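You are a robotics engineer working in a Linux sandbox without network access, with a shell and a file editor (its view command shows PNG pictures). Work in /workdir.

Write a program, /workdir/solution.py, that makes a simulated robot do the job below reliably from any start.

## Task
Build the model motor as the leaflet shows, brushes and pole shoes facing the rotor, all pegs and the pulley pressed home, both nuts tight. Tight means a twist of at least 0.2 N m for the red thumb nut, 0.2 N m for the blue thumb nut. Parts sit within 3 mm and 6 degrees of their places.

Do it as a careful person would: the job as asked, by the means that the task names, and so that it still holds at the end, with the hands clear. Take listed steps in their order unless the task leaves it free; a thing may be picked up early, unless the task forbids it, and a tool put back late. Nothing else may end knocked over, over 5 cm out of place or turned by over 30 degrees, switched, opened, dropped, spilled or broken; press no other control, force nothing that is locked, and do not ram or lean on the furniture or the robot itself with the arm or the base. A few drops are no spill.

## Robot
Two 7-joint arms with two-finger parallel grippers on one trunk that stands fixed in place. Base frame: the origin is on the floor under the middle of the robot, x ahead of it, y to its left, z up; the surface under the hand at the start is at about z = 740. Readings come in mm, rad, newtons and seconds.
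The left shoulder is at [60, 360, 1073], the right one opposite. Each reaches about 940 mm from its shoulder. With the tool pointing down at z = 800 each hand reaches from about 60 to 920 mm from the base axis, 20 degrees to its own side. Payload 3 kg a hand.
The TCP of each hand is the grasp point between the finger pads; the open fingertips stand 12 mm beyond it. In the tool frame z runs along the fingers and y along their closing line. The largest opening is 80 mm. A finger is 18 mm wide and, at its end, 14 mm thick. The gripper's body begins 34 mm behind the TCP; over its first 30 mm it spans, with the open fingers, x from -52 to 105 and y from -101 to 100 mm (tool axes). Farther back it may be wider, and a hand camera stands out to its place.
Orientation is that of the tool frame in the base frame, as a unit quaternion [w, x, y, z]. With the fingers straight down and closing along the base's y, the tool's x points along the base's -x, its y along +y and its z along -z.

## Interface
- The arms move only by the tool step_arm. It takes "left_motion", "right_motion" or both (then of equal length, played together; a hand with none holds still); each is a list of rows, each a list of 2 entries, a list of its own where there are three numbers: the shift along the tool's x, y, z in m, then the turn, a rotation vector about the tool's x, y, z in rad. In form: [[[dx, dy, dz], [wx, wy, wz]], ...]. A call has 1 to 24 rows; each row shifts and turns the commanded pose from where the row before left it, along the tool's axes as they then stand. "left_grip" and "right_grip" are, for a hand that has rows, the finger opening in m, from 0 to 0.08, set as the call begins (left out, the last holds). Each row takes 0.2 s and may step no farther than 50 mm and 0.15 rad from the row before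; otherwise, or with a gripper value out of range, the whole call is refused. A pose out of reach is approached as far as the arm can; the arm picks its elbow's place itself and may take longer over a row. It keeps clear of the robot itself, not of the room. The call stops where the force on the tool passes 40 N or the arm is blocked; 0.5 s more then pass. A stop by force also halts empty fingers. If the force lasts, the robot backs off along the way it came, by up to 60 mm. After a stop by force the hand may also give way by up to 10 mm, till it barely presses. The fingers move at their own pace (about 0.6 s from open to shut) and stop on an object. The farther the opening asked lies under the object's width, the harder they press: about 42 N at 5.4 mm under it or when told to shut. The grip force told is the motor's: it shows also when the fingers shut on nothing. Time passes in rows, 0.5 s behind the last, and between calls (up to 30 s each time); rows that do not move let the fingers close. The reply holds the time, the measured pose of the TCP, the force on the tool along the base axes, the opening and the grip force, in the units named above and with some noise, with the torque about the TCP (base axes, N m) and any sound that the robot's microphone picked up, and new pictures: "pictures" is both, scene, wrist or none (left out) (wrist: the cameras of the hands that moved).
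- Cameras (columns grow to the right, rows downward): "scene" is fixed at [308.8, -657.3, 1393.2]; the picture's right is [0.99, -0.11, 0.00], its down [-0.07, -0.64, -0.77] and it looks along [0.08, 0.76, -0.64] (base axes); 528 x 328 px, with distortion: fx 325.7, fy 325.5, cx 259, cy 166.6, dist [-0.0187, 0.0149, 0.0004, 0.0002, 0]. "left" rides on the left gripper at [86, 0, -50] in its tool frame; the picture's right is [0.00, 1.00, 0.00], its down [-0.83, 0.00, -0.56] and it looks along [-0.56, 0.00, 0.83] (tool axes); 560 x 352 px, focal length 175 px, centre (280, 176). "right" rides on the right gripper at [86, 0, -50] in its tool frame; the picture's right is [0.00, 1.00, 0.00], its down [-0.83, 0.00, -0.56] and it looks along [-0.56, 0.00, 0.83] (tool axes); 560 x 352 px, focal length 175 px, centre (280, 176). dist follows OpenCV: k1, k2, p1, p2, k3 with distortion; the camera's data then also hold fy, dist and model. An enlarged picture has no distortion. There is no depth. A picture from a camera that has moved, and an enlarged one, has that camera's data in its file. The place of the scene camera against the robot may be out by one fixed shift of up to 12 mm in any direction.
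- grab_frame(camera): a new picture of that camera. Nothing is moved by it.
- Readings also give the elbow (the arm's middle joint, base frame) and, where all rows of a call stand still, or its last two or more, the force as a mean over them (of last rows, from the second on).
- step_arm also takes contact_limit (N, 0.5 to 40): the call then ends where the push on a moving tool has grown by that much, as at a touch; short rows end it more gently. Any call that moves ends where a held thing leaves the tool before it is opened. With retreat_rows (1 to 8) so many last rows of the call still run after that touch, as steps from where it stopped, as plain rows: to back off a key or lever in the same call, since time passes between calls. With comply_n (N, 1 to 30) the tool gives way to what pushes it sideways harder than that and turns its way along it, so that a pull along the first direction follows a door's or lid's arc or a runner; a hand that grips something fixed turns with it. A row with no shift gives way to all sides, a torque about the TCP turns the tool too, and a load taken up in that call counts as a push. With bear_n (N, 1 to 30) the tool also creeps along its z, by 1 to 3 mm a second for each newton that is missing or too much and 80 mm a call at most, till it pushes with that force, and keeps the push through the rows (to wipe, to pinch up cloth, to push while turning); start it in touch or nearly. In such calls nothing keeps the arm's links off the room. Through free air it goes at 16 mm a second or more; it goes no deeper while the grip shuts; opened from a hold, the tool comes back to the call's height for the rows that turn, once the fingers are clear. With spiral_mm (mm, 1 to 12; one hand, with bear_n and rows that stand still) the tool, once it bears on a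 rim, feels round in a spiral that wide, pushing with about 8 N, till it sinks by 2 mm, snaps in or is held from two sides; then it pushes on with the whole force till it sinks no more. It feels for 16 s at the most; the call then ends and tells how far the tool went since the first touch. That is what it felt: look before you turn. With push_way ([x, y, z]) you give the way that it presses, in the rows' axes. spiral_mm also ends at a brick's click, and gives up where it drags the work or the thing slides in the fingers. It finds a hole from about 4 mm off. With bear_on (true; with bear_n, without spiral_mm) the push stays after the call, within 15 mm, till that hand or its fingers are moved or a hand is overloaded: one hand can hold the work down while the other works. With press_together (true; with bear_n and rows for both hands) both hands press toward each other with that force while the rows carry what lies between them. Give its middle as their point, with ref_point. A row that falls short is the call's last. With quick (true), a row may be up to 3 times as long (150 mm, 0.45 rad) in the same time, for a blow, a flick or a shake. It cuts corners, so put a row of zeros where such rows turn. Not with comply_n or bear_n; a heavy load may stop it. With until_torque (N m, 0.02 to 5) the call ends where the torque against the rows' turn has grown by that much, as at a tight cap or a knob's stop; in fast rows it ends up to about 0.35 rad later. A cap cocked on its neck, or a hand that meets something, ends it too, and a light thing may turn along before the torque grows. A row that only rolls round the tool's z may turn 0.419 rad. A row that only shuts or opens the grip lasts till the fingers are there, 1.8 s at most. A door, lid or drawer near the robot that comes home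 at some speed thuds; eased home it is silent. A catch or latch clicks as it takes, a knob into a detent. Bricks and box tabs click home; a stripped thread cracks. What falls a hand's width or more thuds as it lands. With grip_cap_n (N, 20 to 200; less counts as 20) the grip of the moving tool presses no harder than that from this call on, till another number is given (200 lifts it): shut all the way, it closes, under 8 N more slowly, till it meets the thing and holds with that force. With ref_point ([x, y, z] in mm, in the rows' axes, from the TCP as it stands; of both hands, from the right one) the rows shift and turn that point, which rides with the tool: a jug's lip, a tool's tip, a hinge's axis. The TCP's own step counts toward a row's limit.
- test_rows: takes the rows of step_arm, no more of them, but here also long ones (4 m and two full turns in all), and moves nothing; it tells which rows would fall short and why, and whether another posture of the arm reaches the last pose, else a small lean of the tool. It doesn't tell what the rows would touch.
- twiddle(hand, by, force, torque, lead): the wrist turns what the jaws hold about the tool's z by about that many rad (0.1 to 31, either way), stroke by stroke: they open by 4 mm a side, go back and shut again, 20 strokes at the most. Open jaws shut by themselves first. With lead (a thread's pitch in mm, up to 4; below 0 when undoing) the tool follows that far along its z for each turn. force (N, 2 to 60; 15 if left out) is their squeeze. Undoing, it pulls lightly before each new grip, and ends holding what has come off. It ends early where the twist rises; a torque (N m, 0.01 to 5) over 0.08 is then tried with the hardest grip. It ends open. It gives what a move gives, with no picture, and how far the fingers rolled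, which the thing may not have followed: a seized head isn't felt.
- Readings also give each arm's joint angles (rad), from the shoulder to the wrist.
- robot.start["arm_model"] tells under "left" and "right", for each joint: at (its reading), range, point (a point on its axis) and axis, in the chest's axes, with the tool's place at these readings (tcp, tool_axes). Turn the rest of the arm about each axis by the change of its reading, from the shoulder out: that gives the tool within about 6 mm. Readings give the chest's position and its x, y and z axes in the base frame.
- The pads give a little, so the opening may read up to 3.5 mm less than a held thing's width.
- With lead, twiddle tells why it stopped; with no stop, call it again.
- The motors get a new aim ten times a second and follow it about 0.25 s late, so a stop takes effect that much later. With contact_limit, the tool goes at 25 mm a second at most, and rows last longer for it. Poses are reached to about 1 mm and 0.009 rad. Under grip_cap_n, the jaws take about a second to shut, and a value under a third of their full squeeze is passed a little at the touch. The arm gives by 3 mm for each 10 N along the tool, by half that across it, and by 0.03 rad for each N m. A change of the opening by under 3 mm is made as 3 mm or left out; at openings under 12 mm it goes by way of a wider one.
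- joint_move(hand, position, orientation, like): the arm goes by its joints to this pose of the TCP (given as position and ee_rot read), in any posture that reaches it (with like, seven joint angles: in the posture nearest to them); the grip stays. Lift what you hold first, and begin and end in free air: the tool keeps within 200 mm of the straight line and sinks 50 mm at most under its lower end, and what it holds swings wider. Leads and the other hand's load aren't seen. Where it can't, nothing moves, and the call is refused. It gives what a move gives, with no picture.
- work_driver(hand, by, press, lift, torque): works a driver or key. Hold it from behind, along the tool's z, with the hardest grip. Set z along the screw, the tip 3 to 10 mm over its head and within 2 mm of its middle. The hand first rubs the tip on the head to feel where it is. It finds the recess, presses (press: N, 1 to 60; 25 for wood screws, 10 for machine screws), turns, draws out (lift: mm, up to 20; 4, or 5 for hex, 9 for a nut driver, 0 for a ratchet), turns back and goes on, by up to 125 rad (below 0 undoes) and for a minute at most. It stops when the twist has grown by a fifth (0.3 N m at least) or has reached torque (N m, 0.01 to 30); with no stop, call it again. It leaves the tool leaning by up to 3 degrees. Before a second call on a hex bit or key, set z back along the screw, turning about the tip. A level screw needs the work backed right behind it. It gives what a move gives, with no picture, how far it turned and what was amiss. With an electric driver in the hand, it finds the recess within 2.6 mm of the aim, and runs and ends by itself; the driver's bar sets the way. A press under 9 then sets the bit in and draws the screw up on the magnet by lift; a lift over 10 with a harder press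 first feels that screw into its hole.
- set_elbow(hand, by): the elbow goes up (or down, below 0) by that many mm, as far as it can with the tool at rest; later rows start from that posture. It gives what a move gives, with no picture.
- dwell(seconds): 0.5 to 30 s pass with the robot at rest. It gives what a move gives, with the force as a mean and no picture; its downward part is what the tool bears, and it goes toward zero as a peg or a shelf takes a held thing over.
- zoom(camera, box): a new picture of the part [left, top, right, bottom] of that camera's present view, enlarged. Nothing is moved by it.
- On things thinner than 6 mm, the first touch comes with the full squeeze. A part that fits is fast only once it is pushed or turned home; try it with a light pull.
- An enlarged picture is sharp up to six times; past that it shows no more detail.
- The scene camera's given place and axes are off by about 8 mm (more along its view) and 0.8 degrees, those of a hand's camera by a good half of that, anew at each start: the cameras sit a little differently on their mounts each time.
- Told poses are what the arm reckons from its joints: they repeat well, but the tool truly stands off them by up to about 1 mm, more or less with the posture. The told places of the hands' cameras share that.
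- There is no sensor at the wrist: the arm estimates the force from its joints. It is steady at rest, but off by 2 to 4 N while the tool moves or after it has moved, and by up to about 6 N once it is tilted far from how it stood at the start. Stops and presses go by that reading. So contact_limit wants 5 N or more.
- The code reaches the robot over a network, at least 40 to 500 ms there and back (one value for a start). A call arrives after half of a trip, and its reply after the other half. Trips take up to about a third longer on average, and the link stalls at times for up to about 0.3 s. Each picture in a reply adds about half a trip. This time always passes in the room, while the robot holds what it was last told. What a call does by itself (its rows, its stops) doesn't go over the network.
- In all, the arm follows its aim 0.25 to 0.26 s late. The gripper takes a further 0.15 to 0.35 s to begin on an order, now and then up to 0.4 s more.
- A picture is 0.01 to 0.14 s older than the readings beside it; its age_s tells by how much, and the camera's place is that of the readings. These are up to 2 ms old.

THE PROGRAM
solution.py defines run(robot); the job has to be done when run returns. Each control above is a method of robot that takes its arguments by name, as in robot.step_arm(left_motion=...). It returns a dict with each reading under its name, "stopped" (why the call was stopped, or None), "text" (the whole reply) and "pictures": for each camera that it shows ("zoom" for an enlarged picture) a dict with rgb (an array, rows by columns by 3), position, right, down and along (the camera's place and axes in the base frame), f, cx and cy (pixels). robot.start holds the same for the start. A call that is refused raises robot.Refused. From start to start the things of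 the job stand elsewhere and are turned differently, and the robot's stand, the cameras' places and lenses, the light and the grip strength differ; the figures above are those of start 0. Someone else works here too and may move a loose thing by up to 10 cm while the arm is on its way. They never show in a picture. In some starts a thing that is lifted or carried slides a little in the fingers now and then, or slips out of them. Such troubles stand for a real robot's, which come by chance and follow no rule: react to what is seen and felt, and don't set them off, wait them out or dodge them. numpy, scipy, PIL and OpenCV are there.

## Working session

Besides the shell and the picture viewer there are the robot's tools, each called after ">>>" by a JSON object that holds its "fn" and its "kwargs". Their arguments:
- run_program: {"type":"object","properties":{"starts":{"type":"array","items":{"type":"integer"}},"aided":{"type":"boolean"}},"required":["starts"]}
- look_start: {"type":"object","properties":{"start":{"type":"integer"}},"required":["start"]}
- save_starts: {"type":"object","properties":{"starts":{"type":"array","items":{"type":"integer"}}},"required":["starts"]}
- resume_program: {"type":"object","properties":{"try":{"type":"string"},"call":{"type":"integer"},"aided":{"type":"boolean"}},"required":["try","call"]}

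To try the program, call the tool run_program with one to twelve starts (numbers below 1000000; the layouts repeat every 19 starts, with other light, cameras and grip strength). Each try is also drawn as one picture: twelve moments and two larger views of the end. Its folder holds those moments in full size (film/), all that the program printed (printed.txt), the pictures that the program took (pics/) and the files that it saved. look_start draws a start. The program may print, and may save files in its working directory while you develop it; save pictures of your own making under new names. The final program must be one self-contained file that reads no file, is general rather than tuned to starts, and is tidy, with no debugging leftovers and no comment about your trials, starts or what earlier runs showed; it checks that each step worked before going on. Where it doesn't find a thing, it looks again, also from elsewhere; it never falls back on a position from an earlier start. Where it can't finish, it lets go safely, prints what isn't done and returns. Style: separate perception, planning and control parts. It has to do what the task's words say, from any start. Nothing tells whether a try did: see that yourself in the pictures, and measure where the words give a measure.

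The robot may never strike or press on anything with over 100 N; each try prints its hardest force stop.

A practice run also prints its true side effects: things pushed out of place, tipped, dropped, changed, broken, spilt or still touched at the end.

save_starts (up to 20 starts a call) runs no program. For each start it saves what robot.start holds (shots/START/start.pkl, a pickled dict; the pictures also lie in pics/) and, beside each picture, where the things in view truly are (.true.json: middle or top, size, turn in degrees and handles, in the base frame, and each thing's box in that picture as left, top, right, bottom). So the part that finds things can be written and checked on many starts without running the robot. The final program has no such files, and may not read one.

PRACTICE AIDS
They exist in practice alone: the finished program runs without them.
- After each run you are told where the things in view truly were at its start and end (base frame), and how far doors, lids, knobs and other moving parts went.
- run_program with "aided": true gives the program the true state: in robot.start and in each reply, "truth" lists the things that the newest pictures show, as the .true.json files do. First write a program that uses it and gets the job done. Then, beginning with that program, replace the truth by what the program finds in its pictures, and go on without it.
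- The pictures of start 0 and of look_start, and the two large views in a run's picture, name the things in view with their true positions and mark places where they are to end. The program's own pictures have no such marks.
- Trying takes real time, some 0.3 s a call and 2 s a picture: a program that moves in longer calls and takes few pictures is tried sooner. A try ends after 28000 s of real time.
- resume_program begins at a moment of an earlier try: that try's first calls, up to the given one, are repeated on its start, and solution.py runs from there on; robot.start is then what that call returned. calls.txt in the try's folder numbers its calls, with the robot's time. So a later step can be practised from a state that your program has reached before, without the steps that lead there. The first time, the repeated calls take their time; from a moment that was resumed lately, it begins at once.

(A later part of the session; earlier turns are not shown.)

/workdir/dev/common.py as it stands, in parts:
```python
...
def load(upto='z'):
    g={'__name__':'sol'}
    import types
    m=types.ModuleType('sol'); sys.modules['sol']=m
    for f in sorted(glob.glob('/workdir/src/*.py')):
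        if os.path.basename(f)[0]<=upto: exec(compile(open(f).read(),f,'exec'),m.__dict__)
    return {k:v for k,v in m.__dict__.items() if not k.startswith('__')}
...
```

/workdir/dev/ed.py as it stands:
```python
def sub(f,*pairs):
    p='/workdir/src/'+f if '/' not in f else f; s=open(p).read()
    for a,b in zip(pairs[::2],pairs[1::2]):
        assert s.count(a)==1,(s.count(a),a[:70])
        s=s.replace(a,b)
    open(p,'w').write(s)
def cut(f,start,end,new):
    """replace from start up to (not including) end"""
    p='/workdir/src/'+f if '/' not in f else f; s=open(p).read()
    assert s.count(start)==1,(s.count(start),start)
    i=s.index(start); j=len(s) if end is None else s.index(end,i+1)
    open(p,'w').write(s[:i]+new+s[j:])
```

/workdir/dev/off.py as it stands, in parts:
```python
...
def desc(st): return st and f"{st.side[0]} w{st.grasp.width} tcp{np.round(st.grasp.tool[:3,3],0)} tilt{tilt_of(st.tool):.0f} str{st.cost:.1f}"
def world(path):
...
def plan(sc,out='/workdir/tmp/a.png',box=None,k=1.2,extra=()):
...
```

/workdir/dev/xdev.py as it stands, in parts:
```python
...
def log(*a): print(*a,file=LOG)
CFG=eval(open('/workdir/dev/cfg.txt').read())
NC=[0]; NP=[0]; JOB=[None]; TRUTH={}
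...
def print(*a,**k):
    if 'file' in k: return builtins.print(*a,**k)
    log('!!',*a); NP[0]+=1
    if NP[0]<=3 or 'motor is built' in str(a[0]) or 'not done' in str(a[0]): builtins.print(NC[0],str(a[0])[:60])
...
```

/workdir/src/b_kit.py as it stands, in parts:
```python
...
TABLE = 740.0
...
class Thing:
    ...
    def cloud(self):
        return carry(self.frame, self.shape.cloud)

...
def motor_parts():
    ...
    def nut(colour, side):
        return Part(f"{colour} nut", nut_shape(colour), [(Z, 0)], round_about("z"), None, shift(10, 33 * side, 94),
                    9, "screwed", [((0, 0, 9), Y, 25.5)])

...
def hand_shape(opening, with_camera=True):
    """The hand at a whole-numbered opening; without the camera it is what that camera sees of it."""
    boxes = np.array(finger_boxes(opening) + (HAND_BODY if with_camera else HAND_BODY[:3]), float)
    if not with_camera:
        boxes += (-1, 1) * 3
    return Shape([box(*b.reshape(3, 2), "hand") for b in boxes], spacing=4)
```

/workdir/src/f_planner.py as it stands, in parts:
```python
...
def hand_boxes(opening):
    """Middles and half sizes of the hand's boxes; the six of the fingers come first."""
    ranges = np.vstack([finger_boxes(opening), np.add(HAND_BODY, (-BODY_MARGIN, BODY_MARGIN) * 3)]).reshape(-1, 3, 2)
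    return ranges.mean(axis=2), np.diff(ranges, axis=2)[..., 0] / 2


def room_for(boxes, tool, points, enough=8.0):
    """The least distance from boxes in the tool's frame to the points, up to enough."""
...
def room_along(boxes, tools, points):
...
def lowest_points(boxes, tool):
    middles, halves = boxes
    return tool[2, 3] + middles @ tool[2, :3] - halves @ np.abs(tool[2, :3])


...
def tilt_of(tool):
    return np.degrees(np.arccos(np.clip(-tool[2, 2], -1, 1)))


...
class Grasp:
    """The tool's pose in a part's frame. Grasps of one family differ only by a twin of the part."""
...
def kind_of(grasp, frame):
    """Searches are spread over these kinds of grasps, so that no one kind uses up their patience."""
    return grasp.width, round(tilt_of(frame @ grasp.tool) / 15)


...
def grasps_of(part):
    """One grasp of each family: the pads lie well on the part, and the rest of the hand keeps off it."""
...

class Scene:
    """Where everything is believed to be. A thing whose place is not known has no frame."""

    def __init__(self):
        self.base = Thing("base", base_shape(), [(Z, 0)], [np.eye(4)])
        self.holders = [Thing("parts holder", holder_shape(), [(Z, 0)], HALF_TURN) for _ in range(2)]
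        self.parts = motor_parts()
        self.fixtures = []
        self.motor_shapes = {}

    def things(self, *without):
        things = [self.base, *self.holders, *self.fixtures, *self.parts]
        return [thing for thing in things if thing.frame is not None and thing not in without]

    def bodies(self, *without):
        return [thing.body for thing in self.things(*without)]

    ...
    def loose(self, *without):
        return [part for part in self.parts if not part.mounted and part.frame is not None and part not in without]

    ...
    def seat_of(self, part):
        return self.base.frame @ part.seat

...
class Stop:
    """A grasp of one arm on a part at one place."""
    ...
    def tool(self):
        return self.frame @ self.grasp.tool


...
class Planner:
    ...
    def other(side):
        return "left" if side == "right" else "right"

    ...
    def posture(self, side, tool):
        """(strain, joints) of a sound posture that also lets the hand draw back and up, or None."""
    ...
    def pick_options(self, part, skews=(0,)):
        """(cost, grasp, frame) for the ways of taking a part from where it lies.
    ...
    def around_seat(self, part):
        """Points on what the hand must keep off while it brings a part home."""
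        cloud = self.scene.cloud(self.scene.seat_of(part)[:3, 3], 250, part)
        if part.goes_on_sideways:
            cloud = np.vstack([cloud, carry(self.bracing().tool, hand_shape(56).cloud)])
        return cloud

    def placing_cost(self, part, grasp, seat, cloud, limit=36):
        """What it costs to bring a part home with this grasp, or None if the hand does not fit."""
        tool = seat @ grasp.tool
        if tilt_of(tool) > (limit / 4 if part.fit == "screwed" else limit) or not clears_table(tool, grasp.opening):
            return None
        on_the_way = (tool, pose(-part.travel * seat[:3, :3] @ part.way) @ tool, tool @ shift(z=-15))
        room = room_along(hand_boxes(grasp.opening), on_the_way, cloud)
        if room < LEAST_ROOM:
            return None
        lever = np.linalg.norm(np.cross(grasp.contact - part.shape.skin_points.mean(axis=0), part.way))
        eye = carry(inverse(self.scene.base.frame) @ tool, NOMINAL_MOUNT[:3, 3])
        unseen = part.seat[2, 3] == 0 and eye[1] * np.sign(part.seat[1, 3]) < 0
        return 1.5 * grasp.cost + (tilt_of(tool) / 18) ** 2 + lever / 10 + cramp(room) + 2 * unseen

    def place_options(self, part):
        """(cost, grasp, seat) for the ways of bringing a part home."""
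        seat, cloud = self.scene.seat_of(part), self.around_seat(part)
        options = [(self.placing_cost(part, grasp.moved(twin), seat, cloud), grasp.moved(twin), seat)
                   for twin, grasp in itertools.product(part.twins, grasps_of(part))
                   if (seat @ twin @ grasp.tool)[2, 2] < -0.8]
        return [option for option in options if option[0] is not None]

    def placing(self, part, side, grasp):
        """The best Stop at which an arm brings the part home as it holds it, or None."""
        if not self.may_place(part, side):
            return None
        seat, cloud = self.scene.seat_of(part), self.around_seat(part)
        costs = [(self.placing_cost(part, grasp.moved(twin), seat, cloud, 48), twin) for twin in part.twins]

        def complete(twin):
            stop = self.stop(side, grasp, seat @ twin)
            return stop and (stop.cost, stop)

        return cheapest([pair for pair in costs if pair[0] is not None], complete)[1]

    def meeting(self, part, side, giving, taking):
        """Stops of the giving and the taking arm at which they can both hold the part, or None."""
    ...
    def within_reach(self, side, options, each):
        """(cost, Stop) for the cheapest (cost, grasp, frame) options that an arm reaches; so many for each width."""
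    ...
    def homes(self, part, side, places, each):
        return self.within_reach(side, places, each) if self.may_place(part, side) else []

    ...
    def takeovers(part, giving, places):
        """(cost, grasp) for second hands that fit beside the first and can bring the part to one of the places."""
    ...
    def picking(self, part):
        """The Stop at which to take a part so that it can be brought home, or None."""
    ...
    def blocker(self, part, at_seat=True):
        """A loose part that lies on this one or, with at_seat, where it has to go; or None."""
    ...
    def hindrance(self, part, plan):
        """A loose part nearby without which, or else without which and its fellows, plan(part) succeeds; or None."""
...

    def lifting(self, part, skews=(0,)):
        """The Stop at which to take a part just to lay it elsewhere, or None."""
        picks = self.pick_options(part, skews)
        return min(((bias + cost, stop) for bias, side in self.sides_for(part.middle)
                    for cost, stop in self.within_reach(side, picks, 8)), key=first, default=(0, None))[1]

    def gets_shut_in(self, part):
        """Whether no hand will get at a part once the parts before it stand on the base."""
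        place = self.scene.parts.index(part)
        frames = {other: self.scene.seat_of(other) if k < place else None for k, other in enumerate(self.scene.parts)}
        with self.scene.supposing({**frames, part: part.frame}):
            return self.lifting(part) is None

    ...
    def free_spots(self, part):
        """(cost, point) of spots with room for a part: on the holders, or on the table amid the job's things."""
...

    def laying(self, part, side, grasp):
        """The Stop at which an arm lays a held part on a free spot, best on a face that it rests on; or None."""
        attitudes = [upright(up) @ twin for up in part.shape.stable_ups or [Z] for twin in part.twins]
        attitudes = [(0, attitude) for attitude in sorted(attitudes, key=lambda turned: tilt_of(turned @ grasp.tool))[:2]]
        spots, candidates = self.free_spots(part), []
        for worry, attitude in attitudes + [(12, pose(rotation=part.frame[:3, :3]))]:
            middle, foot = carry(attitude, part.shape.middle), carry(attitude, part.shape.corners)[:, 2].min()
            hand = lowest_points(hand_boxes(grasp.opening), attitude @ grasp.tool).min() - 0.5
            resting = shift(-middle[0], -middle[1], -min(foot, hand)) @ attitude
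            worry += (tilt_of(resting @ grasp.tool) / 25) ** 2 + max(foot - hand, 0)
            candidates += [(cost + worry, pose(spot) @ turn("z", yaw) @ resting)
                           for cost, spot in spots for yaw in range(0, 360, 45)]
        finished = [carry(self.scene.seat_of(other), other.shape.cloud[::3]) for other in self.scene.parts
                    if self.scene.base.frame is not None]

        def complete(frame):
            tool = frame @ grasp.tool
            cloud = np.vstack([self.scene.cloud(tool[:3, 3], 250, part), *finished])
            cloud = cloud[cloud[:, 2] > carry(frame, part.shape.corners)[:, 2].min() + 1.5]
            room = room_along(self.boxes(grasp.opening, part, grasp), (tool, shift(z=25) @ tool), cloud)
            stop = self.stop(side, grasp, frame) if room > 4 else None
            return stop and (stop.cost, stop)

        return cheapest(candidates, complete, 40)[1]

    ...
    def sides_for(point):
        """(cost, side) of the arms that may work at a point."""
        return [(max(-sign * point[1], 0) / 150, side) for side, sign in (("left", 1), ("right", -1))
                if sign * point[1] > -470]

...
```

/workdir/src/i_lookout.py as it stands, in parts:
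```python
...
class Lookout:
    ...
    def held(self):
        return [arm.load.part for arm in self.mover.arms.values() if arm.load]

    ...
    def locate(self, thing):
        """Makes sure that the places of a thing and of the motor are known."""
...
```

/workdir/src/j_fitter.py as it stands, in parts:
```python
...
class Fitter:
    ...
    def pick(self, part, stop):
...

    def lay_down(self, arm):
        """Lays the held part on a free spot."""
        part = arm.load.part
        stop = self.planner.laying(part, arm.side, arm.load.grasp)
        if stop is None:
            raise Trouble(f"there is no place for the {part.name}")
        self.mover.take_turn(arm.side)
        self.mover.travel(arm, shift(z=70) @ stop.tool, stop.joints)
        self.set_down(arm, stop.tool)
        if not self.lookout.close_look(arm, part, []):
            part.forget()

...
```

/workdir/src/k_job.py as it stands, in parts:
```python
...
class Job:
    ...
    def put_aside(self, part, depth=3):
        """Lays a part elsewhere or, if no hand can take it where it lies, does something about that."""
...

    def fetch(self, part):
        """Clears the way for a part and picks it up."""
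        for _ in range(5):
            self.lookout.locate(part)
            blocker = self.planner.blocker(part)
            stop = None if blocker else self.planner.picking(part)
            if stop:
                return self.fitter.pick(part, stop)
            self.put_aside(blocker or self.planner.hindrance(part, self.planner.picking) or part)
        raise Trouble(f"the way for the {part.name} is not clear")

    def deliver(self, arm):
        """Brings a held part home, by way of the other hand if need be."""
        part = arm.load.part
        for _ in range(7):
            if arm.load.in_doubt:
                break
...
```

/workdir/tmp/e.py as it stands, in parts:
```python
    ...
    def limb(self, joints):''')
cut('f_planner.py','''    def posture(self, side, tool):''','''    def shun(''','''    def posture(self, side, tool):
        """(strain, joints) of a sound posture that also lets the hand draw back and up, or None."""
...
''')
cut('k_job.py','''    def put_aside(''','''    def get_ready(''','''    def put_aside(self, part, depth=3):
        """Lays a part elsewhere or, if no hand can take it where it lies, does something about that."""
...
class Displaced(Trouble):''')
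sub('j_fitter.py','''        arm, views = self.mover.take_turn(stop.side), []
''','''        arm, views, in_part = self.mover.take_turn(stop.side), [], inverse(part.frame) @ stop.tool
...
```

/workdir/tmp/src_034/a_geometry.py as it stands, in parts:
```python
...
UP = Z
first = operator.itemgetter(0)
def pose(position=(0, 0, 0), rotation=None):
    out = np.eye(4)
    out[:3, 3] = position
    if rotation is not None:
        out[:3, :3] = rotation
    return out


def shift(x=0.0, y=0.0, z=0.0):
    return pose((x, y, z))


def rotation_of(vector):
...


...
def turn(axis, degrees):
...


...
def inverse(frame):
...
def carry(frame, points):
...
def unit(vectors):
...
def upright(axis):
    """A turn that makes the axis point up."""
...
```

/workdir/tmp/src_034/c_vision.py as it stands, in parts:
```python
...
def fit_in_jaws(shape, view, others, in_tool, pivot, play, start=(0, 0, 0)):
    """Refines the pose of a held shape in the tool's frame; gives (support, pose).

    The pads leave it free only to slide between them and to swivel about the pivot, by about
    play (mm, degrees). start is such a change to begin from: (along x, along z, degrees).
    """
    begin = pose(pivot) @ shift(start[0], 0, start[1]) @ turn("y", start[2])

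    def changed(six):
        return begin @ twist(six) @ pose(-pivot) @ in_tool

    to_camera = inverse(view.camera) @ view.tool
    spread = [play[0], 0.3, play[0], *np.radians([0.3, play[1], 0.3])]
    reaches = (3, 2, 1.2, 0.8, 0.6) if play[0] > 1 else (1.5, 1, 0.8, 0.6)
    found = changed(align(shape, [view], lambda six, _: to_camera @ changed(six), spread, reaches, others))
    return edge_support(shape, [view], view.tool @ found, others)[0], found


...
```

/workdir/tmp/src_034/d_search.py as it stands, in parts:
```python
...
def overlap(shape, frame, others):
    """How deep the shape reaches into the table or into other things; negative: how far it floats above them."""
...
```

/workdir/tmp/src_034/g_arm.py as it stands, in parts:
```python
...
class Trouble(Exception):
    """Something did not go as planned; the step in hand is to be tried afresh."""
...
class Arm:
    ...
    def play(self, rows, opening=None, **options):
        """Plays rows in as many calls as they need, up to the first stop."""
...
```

View /workdir/tmp/a.png

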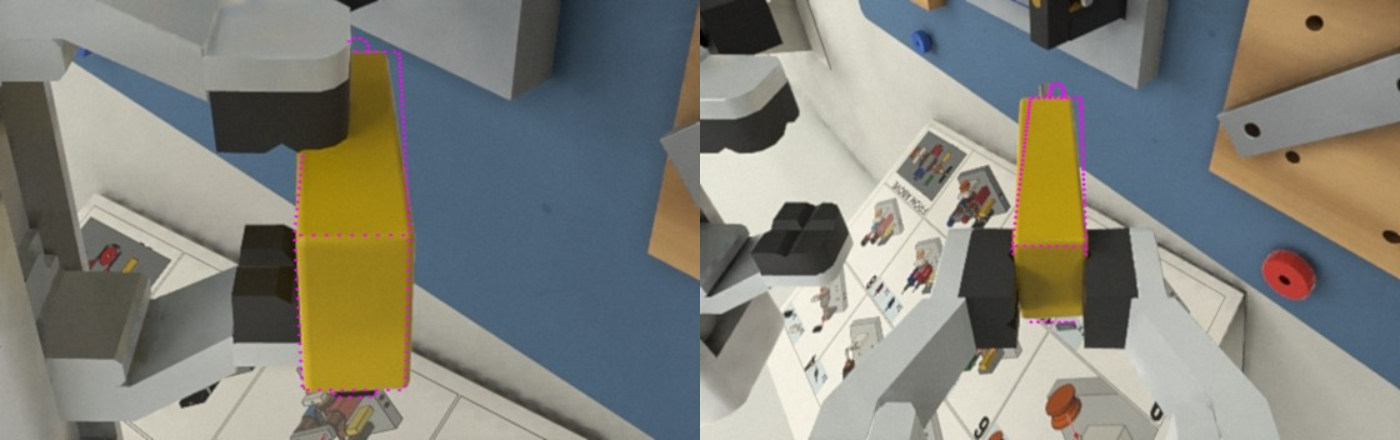

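```bash
cd /workdir; cat > dev/t.py <<'EOF'
from off import *
np.set_printoptions(precision=2,suppress=True)
sc,pl=world('034_start50/none468'); st=pickle.load(open('/workdir/runs/034_start50/none468.pkl','rb'))
p=sc.parts[6]; tool=inverse(p.frame)@st['arms']['left'][1]; print(tool)
g=Grasp(tool,13.5,np.array([0,0,42.]))
seat=sc.seat_of(p); cloud=pl.around_seat(p)
print(pl.placing_cost(p,g,seat,cloud,48), pl.posture('left',seat@tool), pl.kinematics['left'].posture(seat@tool))
print([desc(s) for _,s in pl.homes(p,'left',pl.place_options(p),60) if s.grasp.width==13.5][:10])
print(room_along(hand_boxes(g.opening),[seat@tool],cloud))
plan(sc,box=(330,600,-200,120),k=3,extra=[(hand_shape(22),seat@tool)])
EOF
cd dev; python3 t.py
```

```text
[[-0.   -1.    0.01 -0.09]
 [-1.    0.    0.01  0.57]
 [-0.01 -0.01 -1.   49.6 ]
 [ 0.    0.    0.    1.  ]]
None (np.float64(2.7803801241267695e-08), array([ 0.8 ,  0.38, -0.  ,  2.35, -0.  ,  0.4 ,  0.78])) [ 0.8   0.38 -0.    2.35 -0.    0.4   0.78]
['l w13.5 tcp[ 0. -2. 32.] tilt15 str0.0', 'l w13.5 tcp[ 0. -3. 35.] tilt15 str0.0', 'l w13.5 tcp[ 0. -1. 28.] tilt15 str0.0', 'l w13.5 tcp[ 0. -2. 47.] tilt15 str0.0', 'l w13.5 tcp[ 0. -1. 43.] tilt15 str0.0', 'l w13.5 tcp[ 0.  0. 50.] tilt0 str0.0', 'l w13.5 tcp[ 0.  0. 40.] tilt15 str0.0', 'l w13.5 tcp[ 0.  0. 25.] tilt15 str0.0', 'l w13.5 tcp[ 0. -3. 50.] tilt15 str0.0', 'l w13.5 tcp[ 0. -2. 32.] tilt15 str0.0']
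0.7262171694114494
```

```bash
cd /workdir; cat > dev/odd.py <<'EOF'
from off import *
import sys,time
np.set_printoptions(precision=2,suppress=True)
def ups_of(p):
    out=[]
    for up in p.shape.stable_ups:
        if not any(np.linalg.norm(t[:3,:3]@up-u)<0.3 for u in out for t in p.twins): out.append(up)
    return out
if __name__=='__main__':
  rng=np.random.default_rng(1)
  for k in (0,3,5,6,8,10,12,13):
    sc,pl=world(f'034_start49/ck{k}'); p=sc.parts[k]
    for q in sc.loose(p): q.frame=None
    for up in ups_of(p):
        res=[]
        for n in range(4):
            A=turn('z',rng.uniform(0,360))@upright(up); m=carry(A,p.shape.middle)
            p.frame=shift(rng.uniform(330,430)-m[0],rng.uniform(-90,90)-m[1],TABLE-carry(A,p.shape.corners)[:,2].min())@A
            s=pl.picking(p); res.append('-' if s is None else f'w{s.grasp.width}t{tilt_of(s.tool):.0f}')
        print(p.name,up,res,flush=True)
EOF
cd dev; time python3 odd.py
```

```text
black post [1. 0. 0.] ['w48t0', '-', '-', '-']
black post [-0.  1. -0.] ['w14t0', 'w14t0', 'w14t0', 'w14t0']
black post [ 0.  0. -1.] ['w14t0', 'w14t0', 'w14t0', 'w14t0']
black cap [1. 0. 0.] ['-', '-', '-', '-']
black cap [-0.  1. -0.] ['w13.5t0', 'w13.5t0', 'w13.5t0', 'w13.5t0']
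black cap [ 0.  0. -1.] ['w13.5t0', 'w13.5t0', '-', 'w47.5t15']
pulley [1. 0. 0.] ['-', '-', '-', '-']
pulley [-1.  0. -0.] ['w34t0', '-', 'w34t0', '-']
yellow brush holder [ 1.  0. -0.] ['-', '-', '-', '-']
yellow brush holder [-0.  1. -0.] ['w13.5t0', 'w13.5t0', 'w13.5t0', '-']
yellow brush holder [ 0.  0. -1.] ['w25.5t0', 'w13.5t15', 'w25.5t0', 'w25.5t0']
yellow brush holder [ 0.   -0.95  0.3 ] ['w13.5t43', 'w13.5t17', 'w13.5t17', 'w13.5t43']
yellow brush holder [-1. -0. -0.] ['w25.5t30', 'w25.5t0', '-', '-']
red pole shoe [ 1. -0.  0.] ['w22t0', 'w22t0', 'w22t45', '-']
red pole shoe [-0.  1. -0.] ['w36t15', 'w36t0', 'w36t0', 'w36t15']
red pole shoe [-0.   -0.99  0.15] ['w36t9', 'w36t9', 'w36t9', 'w36t9']
red pole shoe [-1.  0. -0.] ['w22t0', 'w22t0', 'w22t15', 'w22t0']
first coil [-0. -0.  1.] ['w37t0', 'w37t0', 'w37t0', 'w37t0']
bridge [1. 0. 0.] ['-', '-', '-', '-']
bridge [0. 0. 1.] ['w24t0', '-', '-', 'w24t0']
red nut [-0.  0.  1.] ['w25.5t0', 'w25.5t0', 'w25.5t0', 'w25.5t0']
red nut [ 0. -0. -1.] ['-', '-', '-', '-']
real	2m7.163s
user	2m8.002s
sys	0m0.184s
```

```bash
cd /workdir; cat > dev/t.py <<'EOF'
from off import *
np.set_printoptions(precision=2,suppress=True)
sc,pl=world('034_start50/none468'); st=pickle.load(open('/workdir/runs/034_start50/none468.pkl','rb'))
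p=sc.parts[6]; tool=inverse(p.frame)@st['arms']['left'][1]
seat=sc.seat_of(p); M,H=hand_boxes(22)
for t in sc.things(p):
    r=[round(float(room_for((M[k:k+1],H[k:k+1]),seat@tool,t.cloud)),1) for k in range(len(M))]
    if min(r)<8: print(t.name,r)
for c,g,_ in sorted(pl.place_options(p),key=first)[:30]: print(round(c,2),g.width,g.tool[:3,3],round(tilt_of(seat@g.tool)),round(room_along(hand_boxes(g.opening),[seat@g.tool],pl.around_seat(p)),1))
EOF
cd dev; python3 t.py; sed -i 's/for q in sc.loose(p): q.frame=None/for q in sc.loose(p)+sc.holders: q.frame=None\n    sc.fixtures=sc.fixtures[:1]/; s/^    return out$/    return out+([Y] if p.name.split()[-1] in ("coil","nut","pulley") else [])/' odd.py; time python3 odd.py
```

```text
black post [8.0, 8.0, 8.0, 3.0, 8.0, 8.0, 8.0, 8.0, 8.0, 8.0, 8.0, 8.0, 8.0]
rotor [4.3, 8.0, 8.0, 8.0, 8.0, 8.0, 8.0, 8.0, 8.0, 8.0, 8.0, 8.0, 8.0]
black cap [8.0, 8.0, 8.0, 3.2, 0.7, 8.0, 8.0, 8.0, 8.0, 8.0, 8.0, 8.0, 8.0]
1.74 13.5 [ 0.   -1.81 31.76] 15 3.0
1.82 13.5 [ 0.   -2.72 35.14] 15 3.0
2.12 13.5 [ 0.   -0.91 28.38] 15 2.1
2.13 13.5 [ 0.   -1.81 46.76] 15 3.0
2.14 13.5 [ 0.   -0.91 43.38] 15 2.4
2.44 13.5 [ 0.   0.  50.5] 0 1.8
2.52 13.5 [ 0.  0. 40.] 15 1.5
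2.71 13.5 [ 0.  0. 25.] 15 1.2
2.76 13.5 [ 0.   -2.72 50.14] 15 3.0
3.74 13.5 [ 0.   -1.81 31.76] 15 3.0
3.82 13.5 [ 0.   -2.72 35.14] 15 3.0
3.9 13.5 [ 0.   -3.5  31.06] 30 3.0
4.06 13.5 [ 0.   -5.25 19.09] 30 3.1
4.07 13.5 [ 0.   -5.25 34.09] 30 3.1
4.12 13.5 [ 0.   -0.91 28.38] 15 2.1
4.13 13.5 [ 0.   -1.81 46.76] 15 3.0
4.13 13.5 [ 0.   -1.75 28.03] 30 3.0
4.14 13.5 [ 0.   -0.91 43.38] 15 2.4
4.19 13.5 [ 0.   -1.75 43.03] 30 2.4
4.22 13.5 [ 0.   -3.5  46.06] 30 3.0
4.44 13.5 [ 0.   0.  50.5] 0 1.8
4.51 13.5 [ 0.  0. 40.] 30 1.6
4.52 13.5 [ 0.  0. 40.] 15 1.5
4.52 13.5 [ 0.  0. 25.] 30 3.0
4.55 13.5 [ 0.   -5.25 49.09] 30 3.4
4.71 13.5 [ 0.  0. 25.] 15 1.2
4.76 13.5 [ 0.   -2.72 50.14] 15 3.0
5.9 13.5 [ 0.   -3.5  31.06] 30 3.0
6.06 13.5 [ 0.   -5.25 19.09] 30 3.1
6.07 13.5 [ 0.   -5.25 34.09] 30 3.1
black post [1. 0. 0.] ['w48t0', 'w48t0', 'w48t0', 'w48t0']
black post [-0.  1. -0.] ['w14t0', 'w14t0', 'w14t0', 'w14t0']
black post [ 0.  0. -1.] ['w14t0', 'w14t0', 'w14t0', 'w14t0']
black cap [1. 0. 0.] ['w14.5t0', 'w14.5t0', 'w14.5t15', 'w14.5t0']
black cap [-0.  1. -0.] ['w13.5t0', 'w13.5t0', 'w13.5t0', 'w13.5t0']
black cap [ 0.  0. -1.] ['w13.5t0', 'w13.5t0', 'w13.5t0', 'w13.5t0']
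pulley [1. 0. 0.] ['-', '-', '-', '-']
pulley [-1.  0. -0.] ['w34t0', 'w34t0', 'w34t0', 'w34t0']
pulley [0. 1. 0.] ['w34t0', 'w34t0', 'w34t0', 'w34t0']
yellow brush holder [ 1.  0. -0.] ['w25.5t0', 'w25.5t0', 'w25.5t0', 'w25.5t0']
yellow brush holder [-0.  1. -0.] ['w13.5t0', 'w13.5t0', 'w13.5t0', 'w13.5t0']
yellow brush holder [ 0.  0. -1.] ['w25.5t0', 'w25.5t0', 'w25.5t0', 'w25.5t0']
yellow brush holder [ 0.   -0.95  0.3 ] ['w13.5t17', 'w13.5t43', 'w13.5t43', 'w13.5t43']
yellow brush holder [-1. -0. -0.] ['w25.5t0', 'w25.5t0', 'w25.5t0', 'w25.5t15']
red pole shoe [ 1. -0.  0.] ['-', 'w22t0', 'w22t0', 'w22t0']
red pole shoe [-0.  1. -0.] ['w36t15', 'w36t0', 'w36t0', 'w36t15']
red pole shoe [-0.   -0.99  0.15] ['w36t9', 'w36t9', 'w36t9', 'w36t9']
red pole shoe [-1.  0. -0.] ['w22t0', 'w22t0', 'w22t0', 'w22t0']
first coil [-0. -0.  1.] ['w37t0', 'w37t0', 'w37t0', 'w37t0']
first coil [0. 1. 0.] ['-', '-', '-', '-']
bridge [1. 0. 0.] ['-', '-', '-', '-']
bridge [0. 0. 1.] ['w24t0', 'w24t0', 'w24t0', 'w24t0']
red nut [-0.  0.  1.] ['w25.5t0', 'w25.5t0', 'w25.5t0', 'w25.5t0']
red nut [ 0. -0. -1.] ['-', '-', '-', '-']
red nut [0. 1. 0.] ['-', '-', '-', '-']
real	2m59.889s
user	2m59.750s
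sys	0m1.136s
```

```bash
cd /workdir; for f in runs/0*/log.txt; do n=$(grep -c "slipped out" $f); [ $n -gt 0 ] && { echo "$f"; grep -A12 "slipped out" $f | grep "slipped out\|  find" | cut -c1-130; }; done; ls -d runs/0*/ | wc -l; for f in runs/03[124]*/log.txt; do echo -n "$(basename $(dirname $f)):$(grep -c 'slid=True' $f) "; done
```

```text
runs/027_start17/log.txt
!! the white post has slipped out of the right hand
  find white post 0.66 (array([ 458., -159.,  767.]), array([ 1., -0.,  0.]))
runs/027_start2/log.txt
!! the black post has slipped out of the left hand
  find black post 0.72 (array([545.,  70., 747.]), array([ 1., -0., -0.]))
runs/032_start39/log.txt
!! the black post has slipped out of the left hand
  find black post 0.69 (array([534., 423., 747.]), array([1., 0., 0.]))
runs/034_start46/log.txt
!! the black post has slipped out of the left hand
  find black post 0.74 (array([583., 113., 747.]), array([ 1., -0., -0.]))
runs/034_start49/log.txt
!! the first coil has slipped out of the left hand
  find first coil 0.86 (array([391., 293., 753.]), array([-0., -0.,  1.]))
!! the second coil has slipped out of the right hand
  find second coil 0.81 (array([458., -90., 758.]), array([0.78, 0.63, 0.  ]))
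runs/034_start50/log.txt
!! the first coil has slipped out of the right hand
  find first coil 0.85 (array([ 458., -388.,  754.]), array([-0., -0.,  1.]))
81
031_start20:0 031_start23:0 031_start24:0 031_start25:0 031_start26:0 031_start27:0 031_start28:0 031_start29:0 031_start30:0 031_start31:0 032_start32:2 032_start33:8 032_start34:4 032_start35:2 032_start36:3 032_start37:2 032_start38:3 032_start39:5 032_start40:0 032_start41:1 034_start42:2 034_start43:3 034_start44:8 034_start45:4 034_start46:3 034_start47:2 034_start48:0 034_start49:3 034_start50:3 034_start53:5 
```

```bash
cd /workdir; cat > dev/t.py <<'EOF'
from off import *
import collections
np.set_printoptions(precision=1,suppress=True)
rng=np.random.default_rng(1)
def gd(g): return f'w{g.width} p{g.tool[:3,3]} z{g.tool[:3,2]} y{g.tool[:3,1]}'
for k,up in ((10,Y),(5,X),(12,X),(13,-Z),(13,Y)):
    sc,pl=world(f'034_start49/ck{k}'); p=sc.parts[k]
    for q in sc.loose(p)+sc.holders: q.frame=None
    sc.fixtures=sc.fixtures[:1]
    A=turn('z',rng.uniform(0,360))@upright(up); m=carry(A,p.shape.middle)
    p.frame=shift(380-m[0],0-m[1],TABLE-carry(A,p.shape.corners)[:,2].min())@A
    picks,places=pl.pick_options(p),pl.place_options(p)
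    print(p.name,up,len(grasps_of(p)),'picks',len(picks),collections.Counter(kind_of(g,f) for _,g,f in picks),'places',len(places),collections.Counter(kind_of(g,f) for _,g,f in places))
    for side in ('left','right'):
        lasts=pl.homes(p,pl.other(side),places,60); W=pl.within_reach(side,picks,30)
        pairs=[(c+m,s,t) for c,s in W for m,t in pl.takeovers(p,s.grasp,lasts)[:4]]
        W2=[(c,Stop(side,g,f,None,0)) for c,g,f in picks]
        pairs2=[(c+m,s,t) for c,s in W2 for m,t in pl.takeovers(p,s.grasp,lasts)[:4]]
        ok=[bool(pl.meeting(p,side,s.grasp,t)[1]) for c,s,t in sorted(pairs2,key=first)[:10]]
        print('  ',side,'lasts',len(lasts),'W',len(W),collections.Counter(kind_of(s.grasp,s.frame) for _,s in W),'pairs',len(pairs),len(pairs2),ok)
        for c,s,t in sorted(pairs2,key=first)[:2]: print('       ',round(c,1),gd(s.grasp),'|',gd(t))
EOF
cd dev; time python3 t.py
```

```text
first coil [0. 1. 0.] 372 picks 430 Counter({(27, 0): 70, (27, 1): 70, (37, 1): 70, (27, 2): 70, (27, 3): 70, (37, 2): 48, (37, 0): 24, (37, 3): 8}) places 1068 Counter({(37, 1): 456, (37, 2): 420, (37, 0): 192})
   left lasts 60 W 60 Counter({(27, 0): 30, (37, 1): 22, (37, 0): 8}) pairs 0 32 [True, True, True, True, True, True, True, True, True, True]
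        6.6 w37 p[ 0.   4.9 18.4] z[-0.  -0.7 -0.7] y[ 1.  0. -0.] | w37 p[-1.8 -0.5  6.7] z[0.2 0.1 1. ] y[-0.3  1.  -0. ]
        6.6 w37 p[ 0.   4.9 18.4] z[-0.  -0.7 -0.7] y[ 1. -0.  0.] | w37 p[-1.8 -0.5  6.7] z[0.2 0.1 1. ] y[-0.3  1.  -0. ]
   right lasts 60 W 60 Counter({(27, 0): 30, (37, 1): 22, (37, 0): 8}) pairs 0 32 [True, True, True, True, True, True, True, True, True, True]
        6.6 w37 p[ 0.   4.9 18.4] z[-0.  -0.7 -0.7] y[ 1.  0. -0.] | w37 p[-1.8 -0.5  6.7] z[0.2 0.1 1. ] y[ 0.3 -1.   0. ]
        6.6 w37 p[ 0.   4.9 18.4] z[-0.  -0.7 -0.7] y[ 1.  0. -0.] | w37 p[-1.8 -0.5  6.7] z[0.3 0.1 1. ] y[ 0.3 -1.   0. ]
pulley [1. 0. 0.] 348 picks 118 Counter({(34, 0): 70, (34, 2): 48}) places 150 Counter({(34, 2): 88, (34, 1): 54, (34, 0): 8})
   left lasts 38 W 8 Counter({(34, 0): 6, (34, 2): 2}) pairs 0 0 []
   right lasts 0 W 6 Counter({(34, 0): 4, (34, 2): 2}) pairs 0 0 []
bridge [1. 0. 0.] 2114 picks 84 Counter({(10, 1): 48, (10, 0): 24, (10, 2): 12}) places 872 Counter({(24, 2): 416, (24, 1): 344, (24, 0): 112})
   left lasts 60 W 30 Counter({(10, 1): 18, (10, 0): 12}) pairs 0 0 []
   right lasts 60 W 30 Counter({(10, 1): 18, (10, 0): 12}) pairs 0 0 []
red nut [-0. -0. -1.] 176 picks 0 Counter() places 108 Counter({(25.5, 0): 108})
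   left lasts 6 W 0 Counter() pairs 0 0 []
   right lasts 6 W 0 Counter() pairs 0 0 []
red nut [0. 1. 0.] 176 picks 56 Counter({(25.5, 1): 32, (25.5, 0): 12, (25.5, 2): 12}) places 108 Counter({(25.5, 0): 108})
   left lasts 6 W 30 Counter({(25.5, 1): 18, (25.5, 0): 12}) pairs 0 0 []
   right lasts 6 W 30 Counter({(25.5, 1): 18, (25.5, 0): 8, (25.5, 2): 4}) pairs 0 0 []
real	0m49.242s
user	0m47.461s
sys	0m2.527s
```

```bash
cd /workdir; cat > dev/t.py <<'EOF'
import sys; sys.path.insert(0,'/workdir/dev')
from ed import *
sub('c_vision.py',
'''    The pads leave it free only to slide between them and to swivel about the pivot, by about
    play (mm, degrees). start is such a change to begin from: (along x, along z, degrees).
''','''    The pads leave it free to slide between them and to swivel about the pivot, by about play (mm, degrees),
    and to cock a little. start is such a change to begin from: (along x, along z, degrees).
''',
'''    spread = [play[0], 0.3, play[0], *np.radians([0.3, play[1], 0.3])]
''','''    spread = [play[0], 0.3, play[0], *np.radians([0.2 + play[1] / 6, play[1], 0.3])]
''')
sub('b_kit.py','[((0, 0, 9), Y, 25.5)])','[((0, 0, z), Y, 25.5) for z in (9, 7.5)])')
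sub('f_planner.py',
'''    def placing_cost(self, part, grasp, seat, cloud, limit=36):
        """What it costs to bring a part home with this grasp, or None if the hand does not fit."""
        tool = seat @ grasp.tool
''','''    def placing_cost(self, part, grasp, seat, cloud, held=False):
        """What it costs to bring a part home with this grasp, or None if the hand does not fit.

        A grasp that is only planned must leave more to spare than one that is already held.
        """
        tool, limit = seat @ grasp.tool, 48 if held else 36
''',
'room = room_along(hand_boxes(grasp.opening), on_the_way, cloud)','room = room_along(hand_boxes(grasp.opening - 2 * held), on_the_way, cloud)',
'seat, cloud, 48), twin)','seat, cloud, True), twin)',
'''    def gets_shut_in(self, part):''','''    def righting(self, part):
        """The Stop at which to take a part that has fallen over, so that it can be set right again; or None."""
        if max((part.frame @ twin)[2, :3] @ part.rests[0][0] for twin in part.twins) > 0.9:
            return None
        picks = [(cost + min(map(first, restings(part, grasp, leanings(part, grasp)))), grasp, frame)
                 for cost, grasp, frame in self.pick_options(part)]
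        return self.best_of([pick for pick in picks if pick[0] < 16], part.middle)

    def gets_shut_in(self, part):''',
'''        picks = self.pick_options(part, skews)
        return min(((bias + cost, stop) for bias, side in self.sides_for(part.middle)
                    for cost, stop in self.within_reach(side, picks, 8)), key=first, default=(0, None))[1]
''','''        return self.best_of(self.pick_options(part, skews), part.middle)
''',
'''    def lifting(self, part, skews=(0,)):''','''    def best_of(self, picks, point):
        """The cheapest Stop that either arm makes of some pick options at a point, or None."""
        return min(((bias + cost, stop) for bias, side in self.sides_for(point)
                    for cost, stop in self.within_reach(side, picks, 8)), key=first, default=(0, None))[1]

    def lifting(self, part, skews=(0,)):''',
'''class Scene:
''','''def most_upright(part, grasp, ups):
    """The attitudes of a held part with one of the axes up, those with the steepest tool first."""
    return sorted((upright(up) @ twin for up in ups for twin in part.twins), key=lambda turned: tilt_of(turned @ grasp.tool))


def leanings(part, grasp):
    """(cost, attitude) from which a held part settles the way it usually lies, once it is let go."""
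    attitude = most_upright(part, grasp, [part.rests[0][0]])[0]
    axis = unit(np.cross(UP, (attitude @ grasp.tool)[:3, 2]))
    return [((lean / 12) ** 2, pose(rotation=rotation_of(np.radians(lean) * axis)) @ attitude) for lean in (0, 10, 20, 30)]


def restings(part, grasp, attitudes):
    """(cost, pose) of a held part over the origin, as low as it and the hand allow, for each (cost, attitude)."""
    poses = []
    for cost, attitude in attitudes:
        middle, foot = carry(attitude, part.shape.middle), carry(attitude, part.shape.corners)[:, 2].min()
        hand = lowest_points(hand_boxes(grasp.opening), attitude @ grasp.tool).min() - 0.5
        resting = shift(-middle[0], -middle[1], -min(foot, hand)) @ attitude
        poses.append((cost + (tilt_of(resting @ grasp.tool) / 25) ** 2 + max(foot - hand, 0), resting))
    return poses


class Scene:
''')
cut('f_planner.py','    def laying(self, part, side, grasp):','        finished = [','''    def laying(self, part, side, grasp, righted=False):
        """The Stop at which an arm lays a held part on a free spot, or None.

        It is laid on any face that it rests on or, if it is to be righted, the way it usually lies.
        """
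        attitudes = leanings(part, grasp) if righted else [
            (0, attitude) for attitude in most_upright(part, grasp, part.shape.stable_ups or [Z])[:2]]
        poses = restings(part, grasp, attitudes + [(20 if righted else 12, pose(rotation=part.frame[:3, :3]))])
        candidates = [(cost + more, pose(spot) @ turn("z", yaw) @ resting)
                      for cost, spot in self.free_spots(part) for more, resting in poses for yaw in range(0, 360, 45)]
''')
sub('j_fitter.py','''    def lay_down(self, arm):
        """Lays the held part on a free spot."""''','''    def lay_down(self, arm, righted=False):
        """Lays the held part on a free spot."""''',
'self.planner.laying(part, arm.side, arm.load.grasp)','self.planner.laying(part, arm.side, arm.load.grasp, righted)')
cut('k_job.py','    def fetch(self, part):','        raise Trouble(f"the way for','''    def fetch(self, part):
        """Clears the way for a part, rights it if need be, and picks it up."""
        planner, fitter = self.planner, self.fitter
        for _ in range(5):
            self.lookout.locate(part)
            if other := planner.blocker(part):
                self.put_aside(other)
            elif stop := planner.picking(part):
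                return fitter.pick(part, stop)
            elif other := planner.hindrance(part, planner.picking):
                self.put_aside(other)
            elif stop := planner.righting(part):
                fitter.lay_down(fitter.pick(part, stop), righted=True)
            else:
                self.put_aside(part)
''')
EOF
python3 dev/t.py; python3 dev/build.py z xdev.py; sed -n 1,75p src/a_geometry.py; cat > dev/t.py <<'EOF'
from rep import *
np.set_printoptions(precision=2,suppress=True)
rng=np.random.default_rng(1)
for k,up in ((10,Y),(5,X),(12,X),(13,-Z),(13,Y)):
  for n in range(3):
    sc,pl=world(f'034_start49/ck{k}'); p=sc.parts[k]
    A=turn('z',rng.uniform(0,360))@upright(up); m=carry(A,p.shape.middle)
    while True:
        p.frame=shift(rng.uniform(300,600)-m[0],rng.uniform(-250,350)-m[1],TABLE-carry(A,p.shape.corners)[:,2].min())@A
        if np.linalg.norm(sc.cloud(p.middle,300,p)[:,:2]-p.middle[:2],axis=1).min()>p.shape.radius+20 and overlap(p.shape,p.frame,sc.bodies(p))<1: break
    t=time.time(); s=pl.picking(p) if up[2]<0 else None
    r=pl.righting(p); l=r and pl.laying(p,r.side,r.grasp,True)
    print(p.name,up,p.middle,desc(s),'|',desc(r),'|',desc(l),l and (l.frame[2,:3],round(carry(l.frame,p.shape.corners)[:,2].min(),1)),round(time.time()-t))
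run='034_start50'; sc,pl=world(run+'/none468'); st=pickle.load(open(f'/workdir/runs/{run}/none468.pkl','rb'))
print([l for l in open(f'/workdir/runs/{run}/log.txt') if 'REFUSED' in l and int(l.split()[0])<468])
EOF
cd dev; python3 t.py
```

```text
3002 lines
"""Builds the model motor of the leaflet with two arms.

The file has five parts: geometry, the kit's shapes, perception, planning and control;
the job's steps follow at the end. Lengths are in mm, angles in rad unless named degrees.
Poses are 4 x 4 matrices; a_b or a "in" b means the pose of a in the frame of b.
"""
import collections
import contextlib
import functools
import itertools
import operator
from dataclasses import dataclass, field

import cv2
import numpy as np
from scipy.spatial import ConvexHull, KDTree
from scipy.spatial.transform import Rotation

# ======================================================================================
# Geometry
# ======================================================================================

X, Y, Z = np.eye(3)
UP = Z
first = operator.itemgetter(0)


def pose(position=(0, 0, 0), rotation=None):
    out = np.eye(4)
    out[:3, 3] = position
    if rotation is not None:
        out[:3, :3] = rotation
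    return out


def shift(x=0.0, y=0.0, z=0.0):
    return pose((x, y, z))


def rotation_of(vector):
    return cv2.Rodrigues(np.asarray(vector, float))[0]


def vector_of(rotation):
    return Rotation.from_matrix(rotation).as_rotvec()


def turn(axis, degrees):
    return pose(rotation=rotation_of(np.eye(3)["xyz".index(axis)] * np.radians(degrees)))


def twist(six):
    """The pose made of a shift (first three) and a rotation vector (last three)."""
    return pose(six[:3], rotation_of(six[3:]))


def inverse(frame):
    return pose(-frame[:3, :3].T @ frame[:3, 3], frame[:3, :3].T)


def carry(frame, points):
    return np.asarray(points, float) @ frame[:3, :3].T + frame[:3, 3]


def unit(vectors):
    vectors = np.asarray(vectors, float)
    return vectors / np.maximum(np.linalg.norm(vectors, axis=-1, keepdims=True), 1e-12)


def frame_from(position, y_axis, z_axis):
    z_axis = unit(z_axis)
    x_axis = unit(np.cross(y_axis, z_axis))
    return pose(position, np.column_stack([x_axis, np.cross(z_axis, x_axis), z_axis]))


first coil [0. 1. 0.] [427.   246.62 758.5 ] None | r w37 tcp[-0.  5. 18.] tilt45 str0.0 | r w37 tcp[-0.  5. 18.] tilt25 str0.0 (array([-0.  ,  0.34,  0.94]), np.float64(759.8)) 2
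first coil [0. 1. 0.] [398.92 223.06 758.5 ] None | l w37 tcp[ 0.  7. 15.] tilt15 str0.4 | l w37 tcp[ 0.  7. 15.] tilt55 str0.0 (array([0.  , 0.34, 0.94]), np.float64(740.0)) 2
first coil [0. 1. 0.] [ 436.05 -169.57  758.5 ] None | r w37 tcp[0. 5. 9.] tilt45 str0.0 | r w37 tcp[0. 5. 9.] tilt25 str0.0 (array([ 0.  ,  0.34, -0.94]), np.float64(759.6)) 2
pulley [1. 0. 0.] [361.04 -92.61 748.  ] None | r w34 tcp[9. 0. 5.] tilt30 str0.0 | r w34 tcp[9. 0. 5.] tilt30 str0.6 (array([0.5 , 0.  , 0.87]), np.float64(740.0)) 1
pulley [1. 0. 0.] [ 383.07 -153.61  748.  ] None | r w34 tcp[ 9. -3.  5.] tilt30 str0.0 | r w34 tcp[ 9. -3.  5.] tilt30 str0.0 (array([ 0.5 , -0.43,  0.75]), np.float64(740.0)) 1
pulley [1. 0. 0.] [ 454.82 -180.48  748.  ] None | r w34 tcp[9. 0. 5.] tilt30 str0.0 | r w34 tcp[9. 0. 5.] tilt30 str0.0 (array([0.5 , 0.  , 0.87]), np.float64(759.6)) 1
bridge [1. 0. 0.] [378.03 253.93 752.  ] None | None | None None 1
bridge [1. 0. 0.] [344.38 241.78 752.  ] None | None | None None 1
bridge [1. 0. 0.] [324.47 263.14 752.  ] None | None | None None 1
red nut [-0. -0. -1.] [ 476.85 -235.31  747.  ] r w25.5 tcp[0. 0. 0.] tilt0 str0.0 | None | None None 1
red nut [-0. -0. -1.] [373.67 211.11 747.  ] l w25.5 tcp[0. 0. 0.] tilt0 str0.3 | None | None None 1
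red nut [-0. -0. -1.] [414.13 185.18 747.  ] l w25.5 tcp[0. 0. 0.] tilt0 str0.0 | None | None None 1
red nut [0. 1. 0.] [429.37 270.39 752.7 ] None | l w25.5 tcp[ 0.  9. 14.] tilt30 str0.0 | l w25.5 tcp[ 0.  9. 14.] tilt30 str0.0 (array([0.  , 0.5 , 0.87]), np.float64(760.1)) 0
red nut [0. 1. 0.] [ 463.1  -132.22  752.7 ] None | r w25.5 tcp[ 0.  9. 14.] tilt30 str0.4 | r w25.5 tcp[ 0.  9. 14.] tilt30 str0.0 (array([0.  , 0.5 , 0.87]), np.float64(740.0)) 1
red nut [0. 1. 0.] [372.96 -95.88 752.7 ] None | r w25.5 tcp[ 0.  9. 14.] tilt30 str0.0 | r w25.5 tcp[ 0.  9. 14.] tilt30 str0.0 (array([0.  , 0.5 , 0.87]), np.float64(740.0)) 1
[]
```

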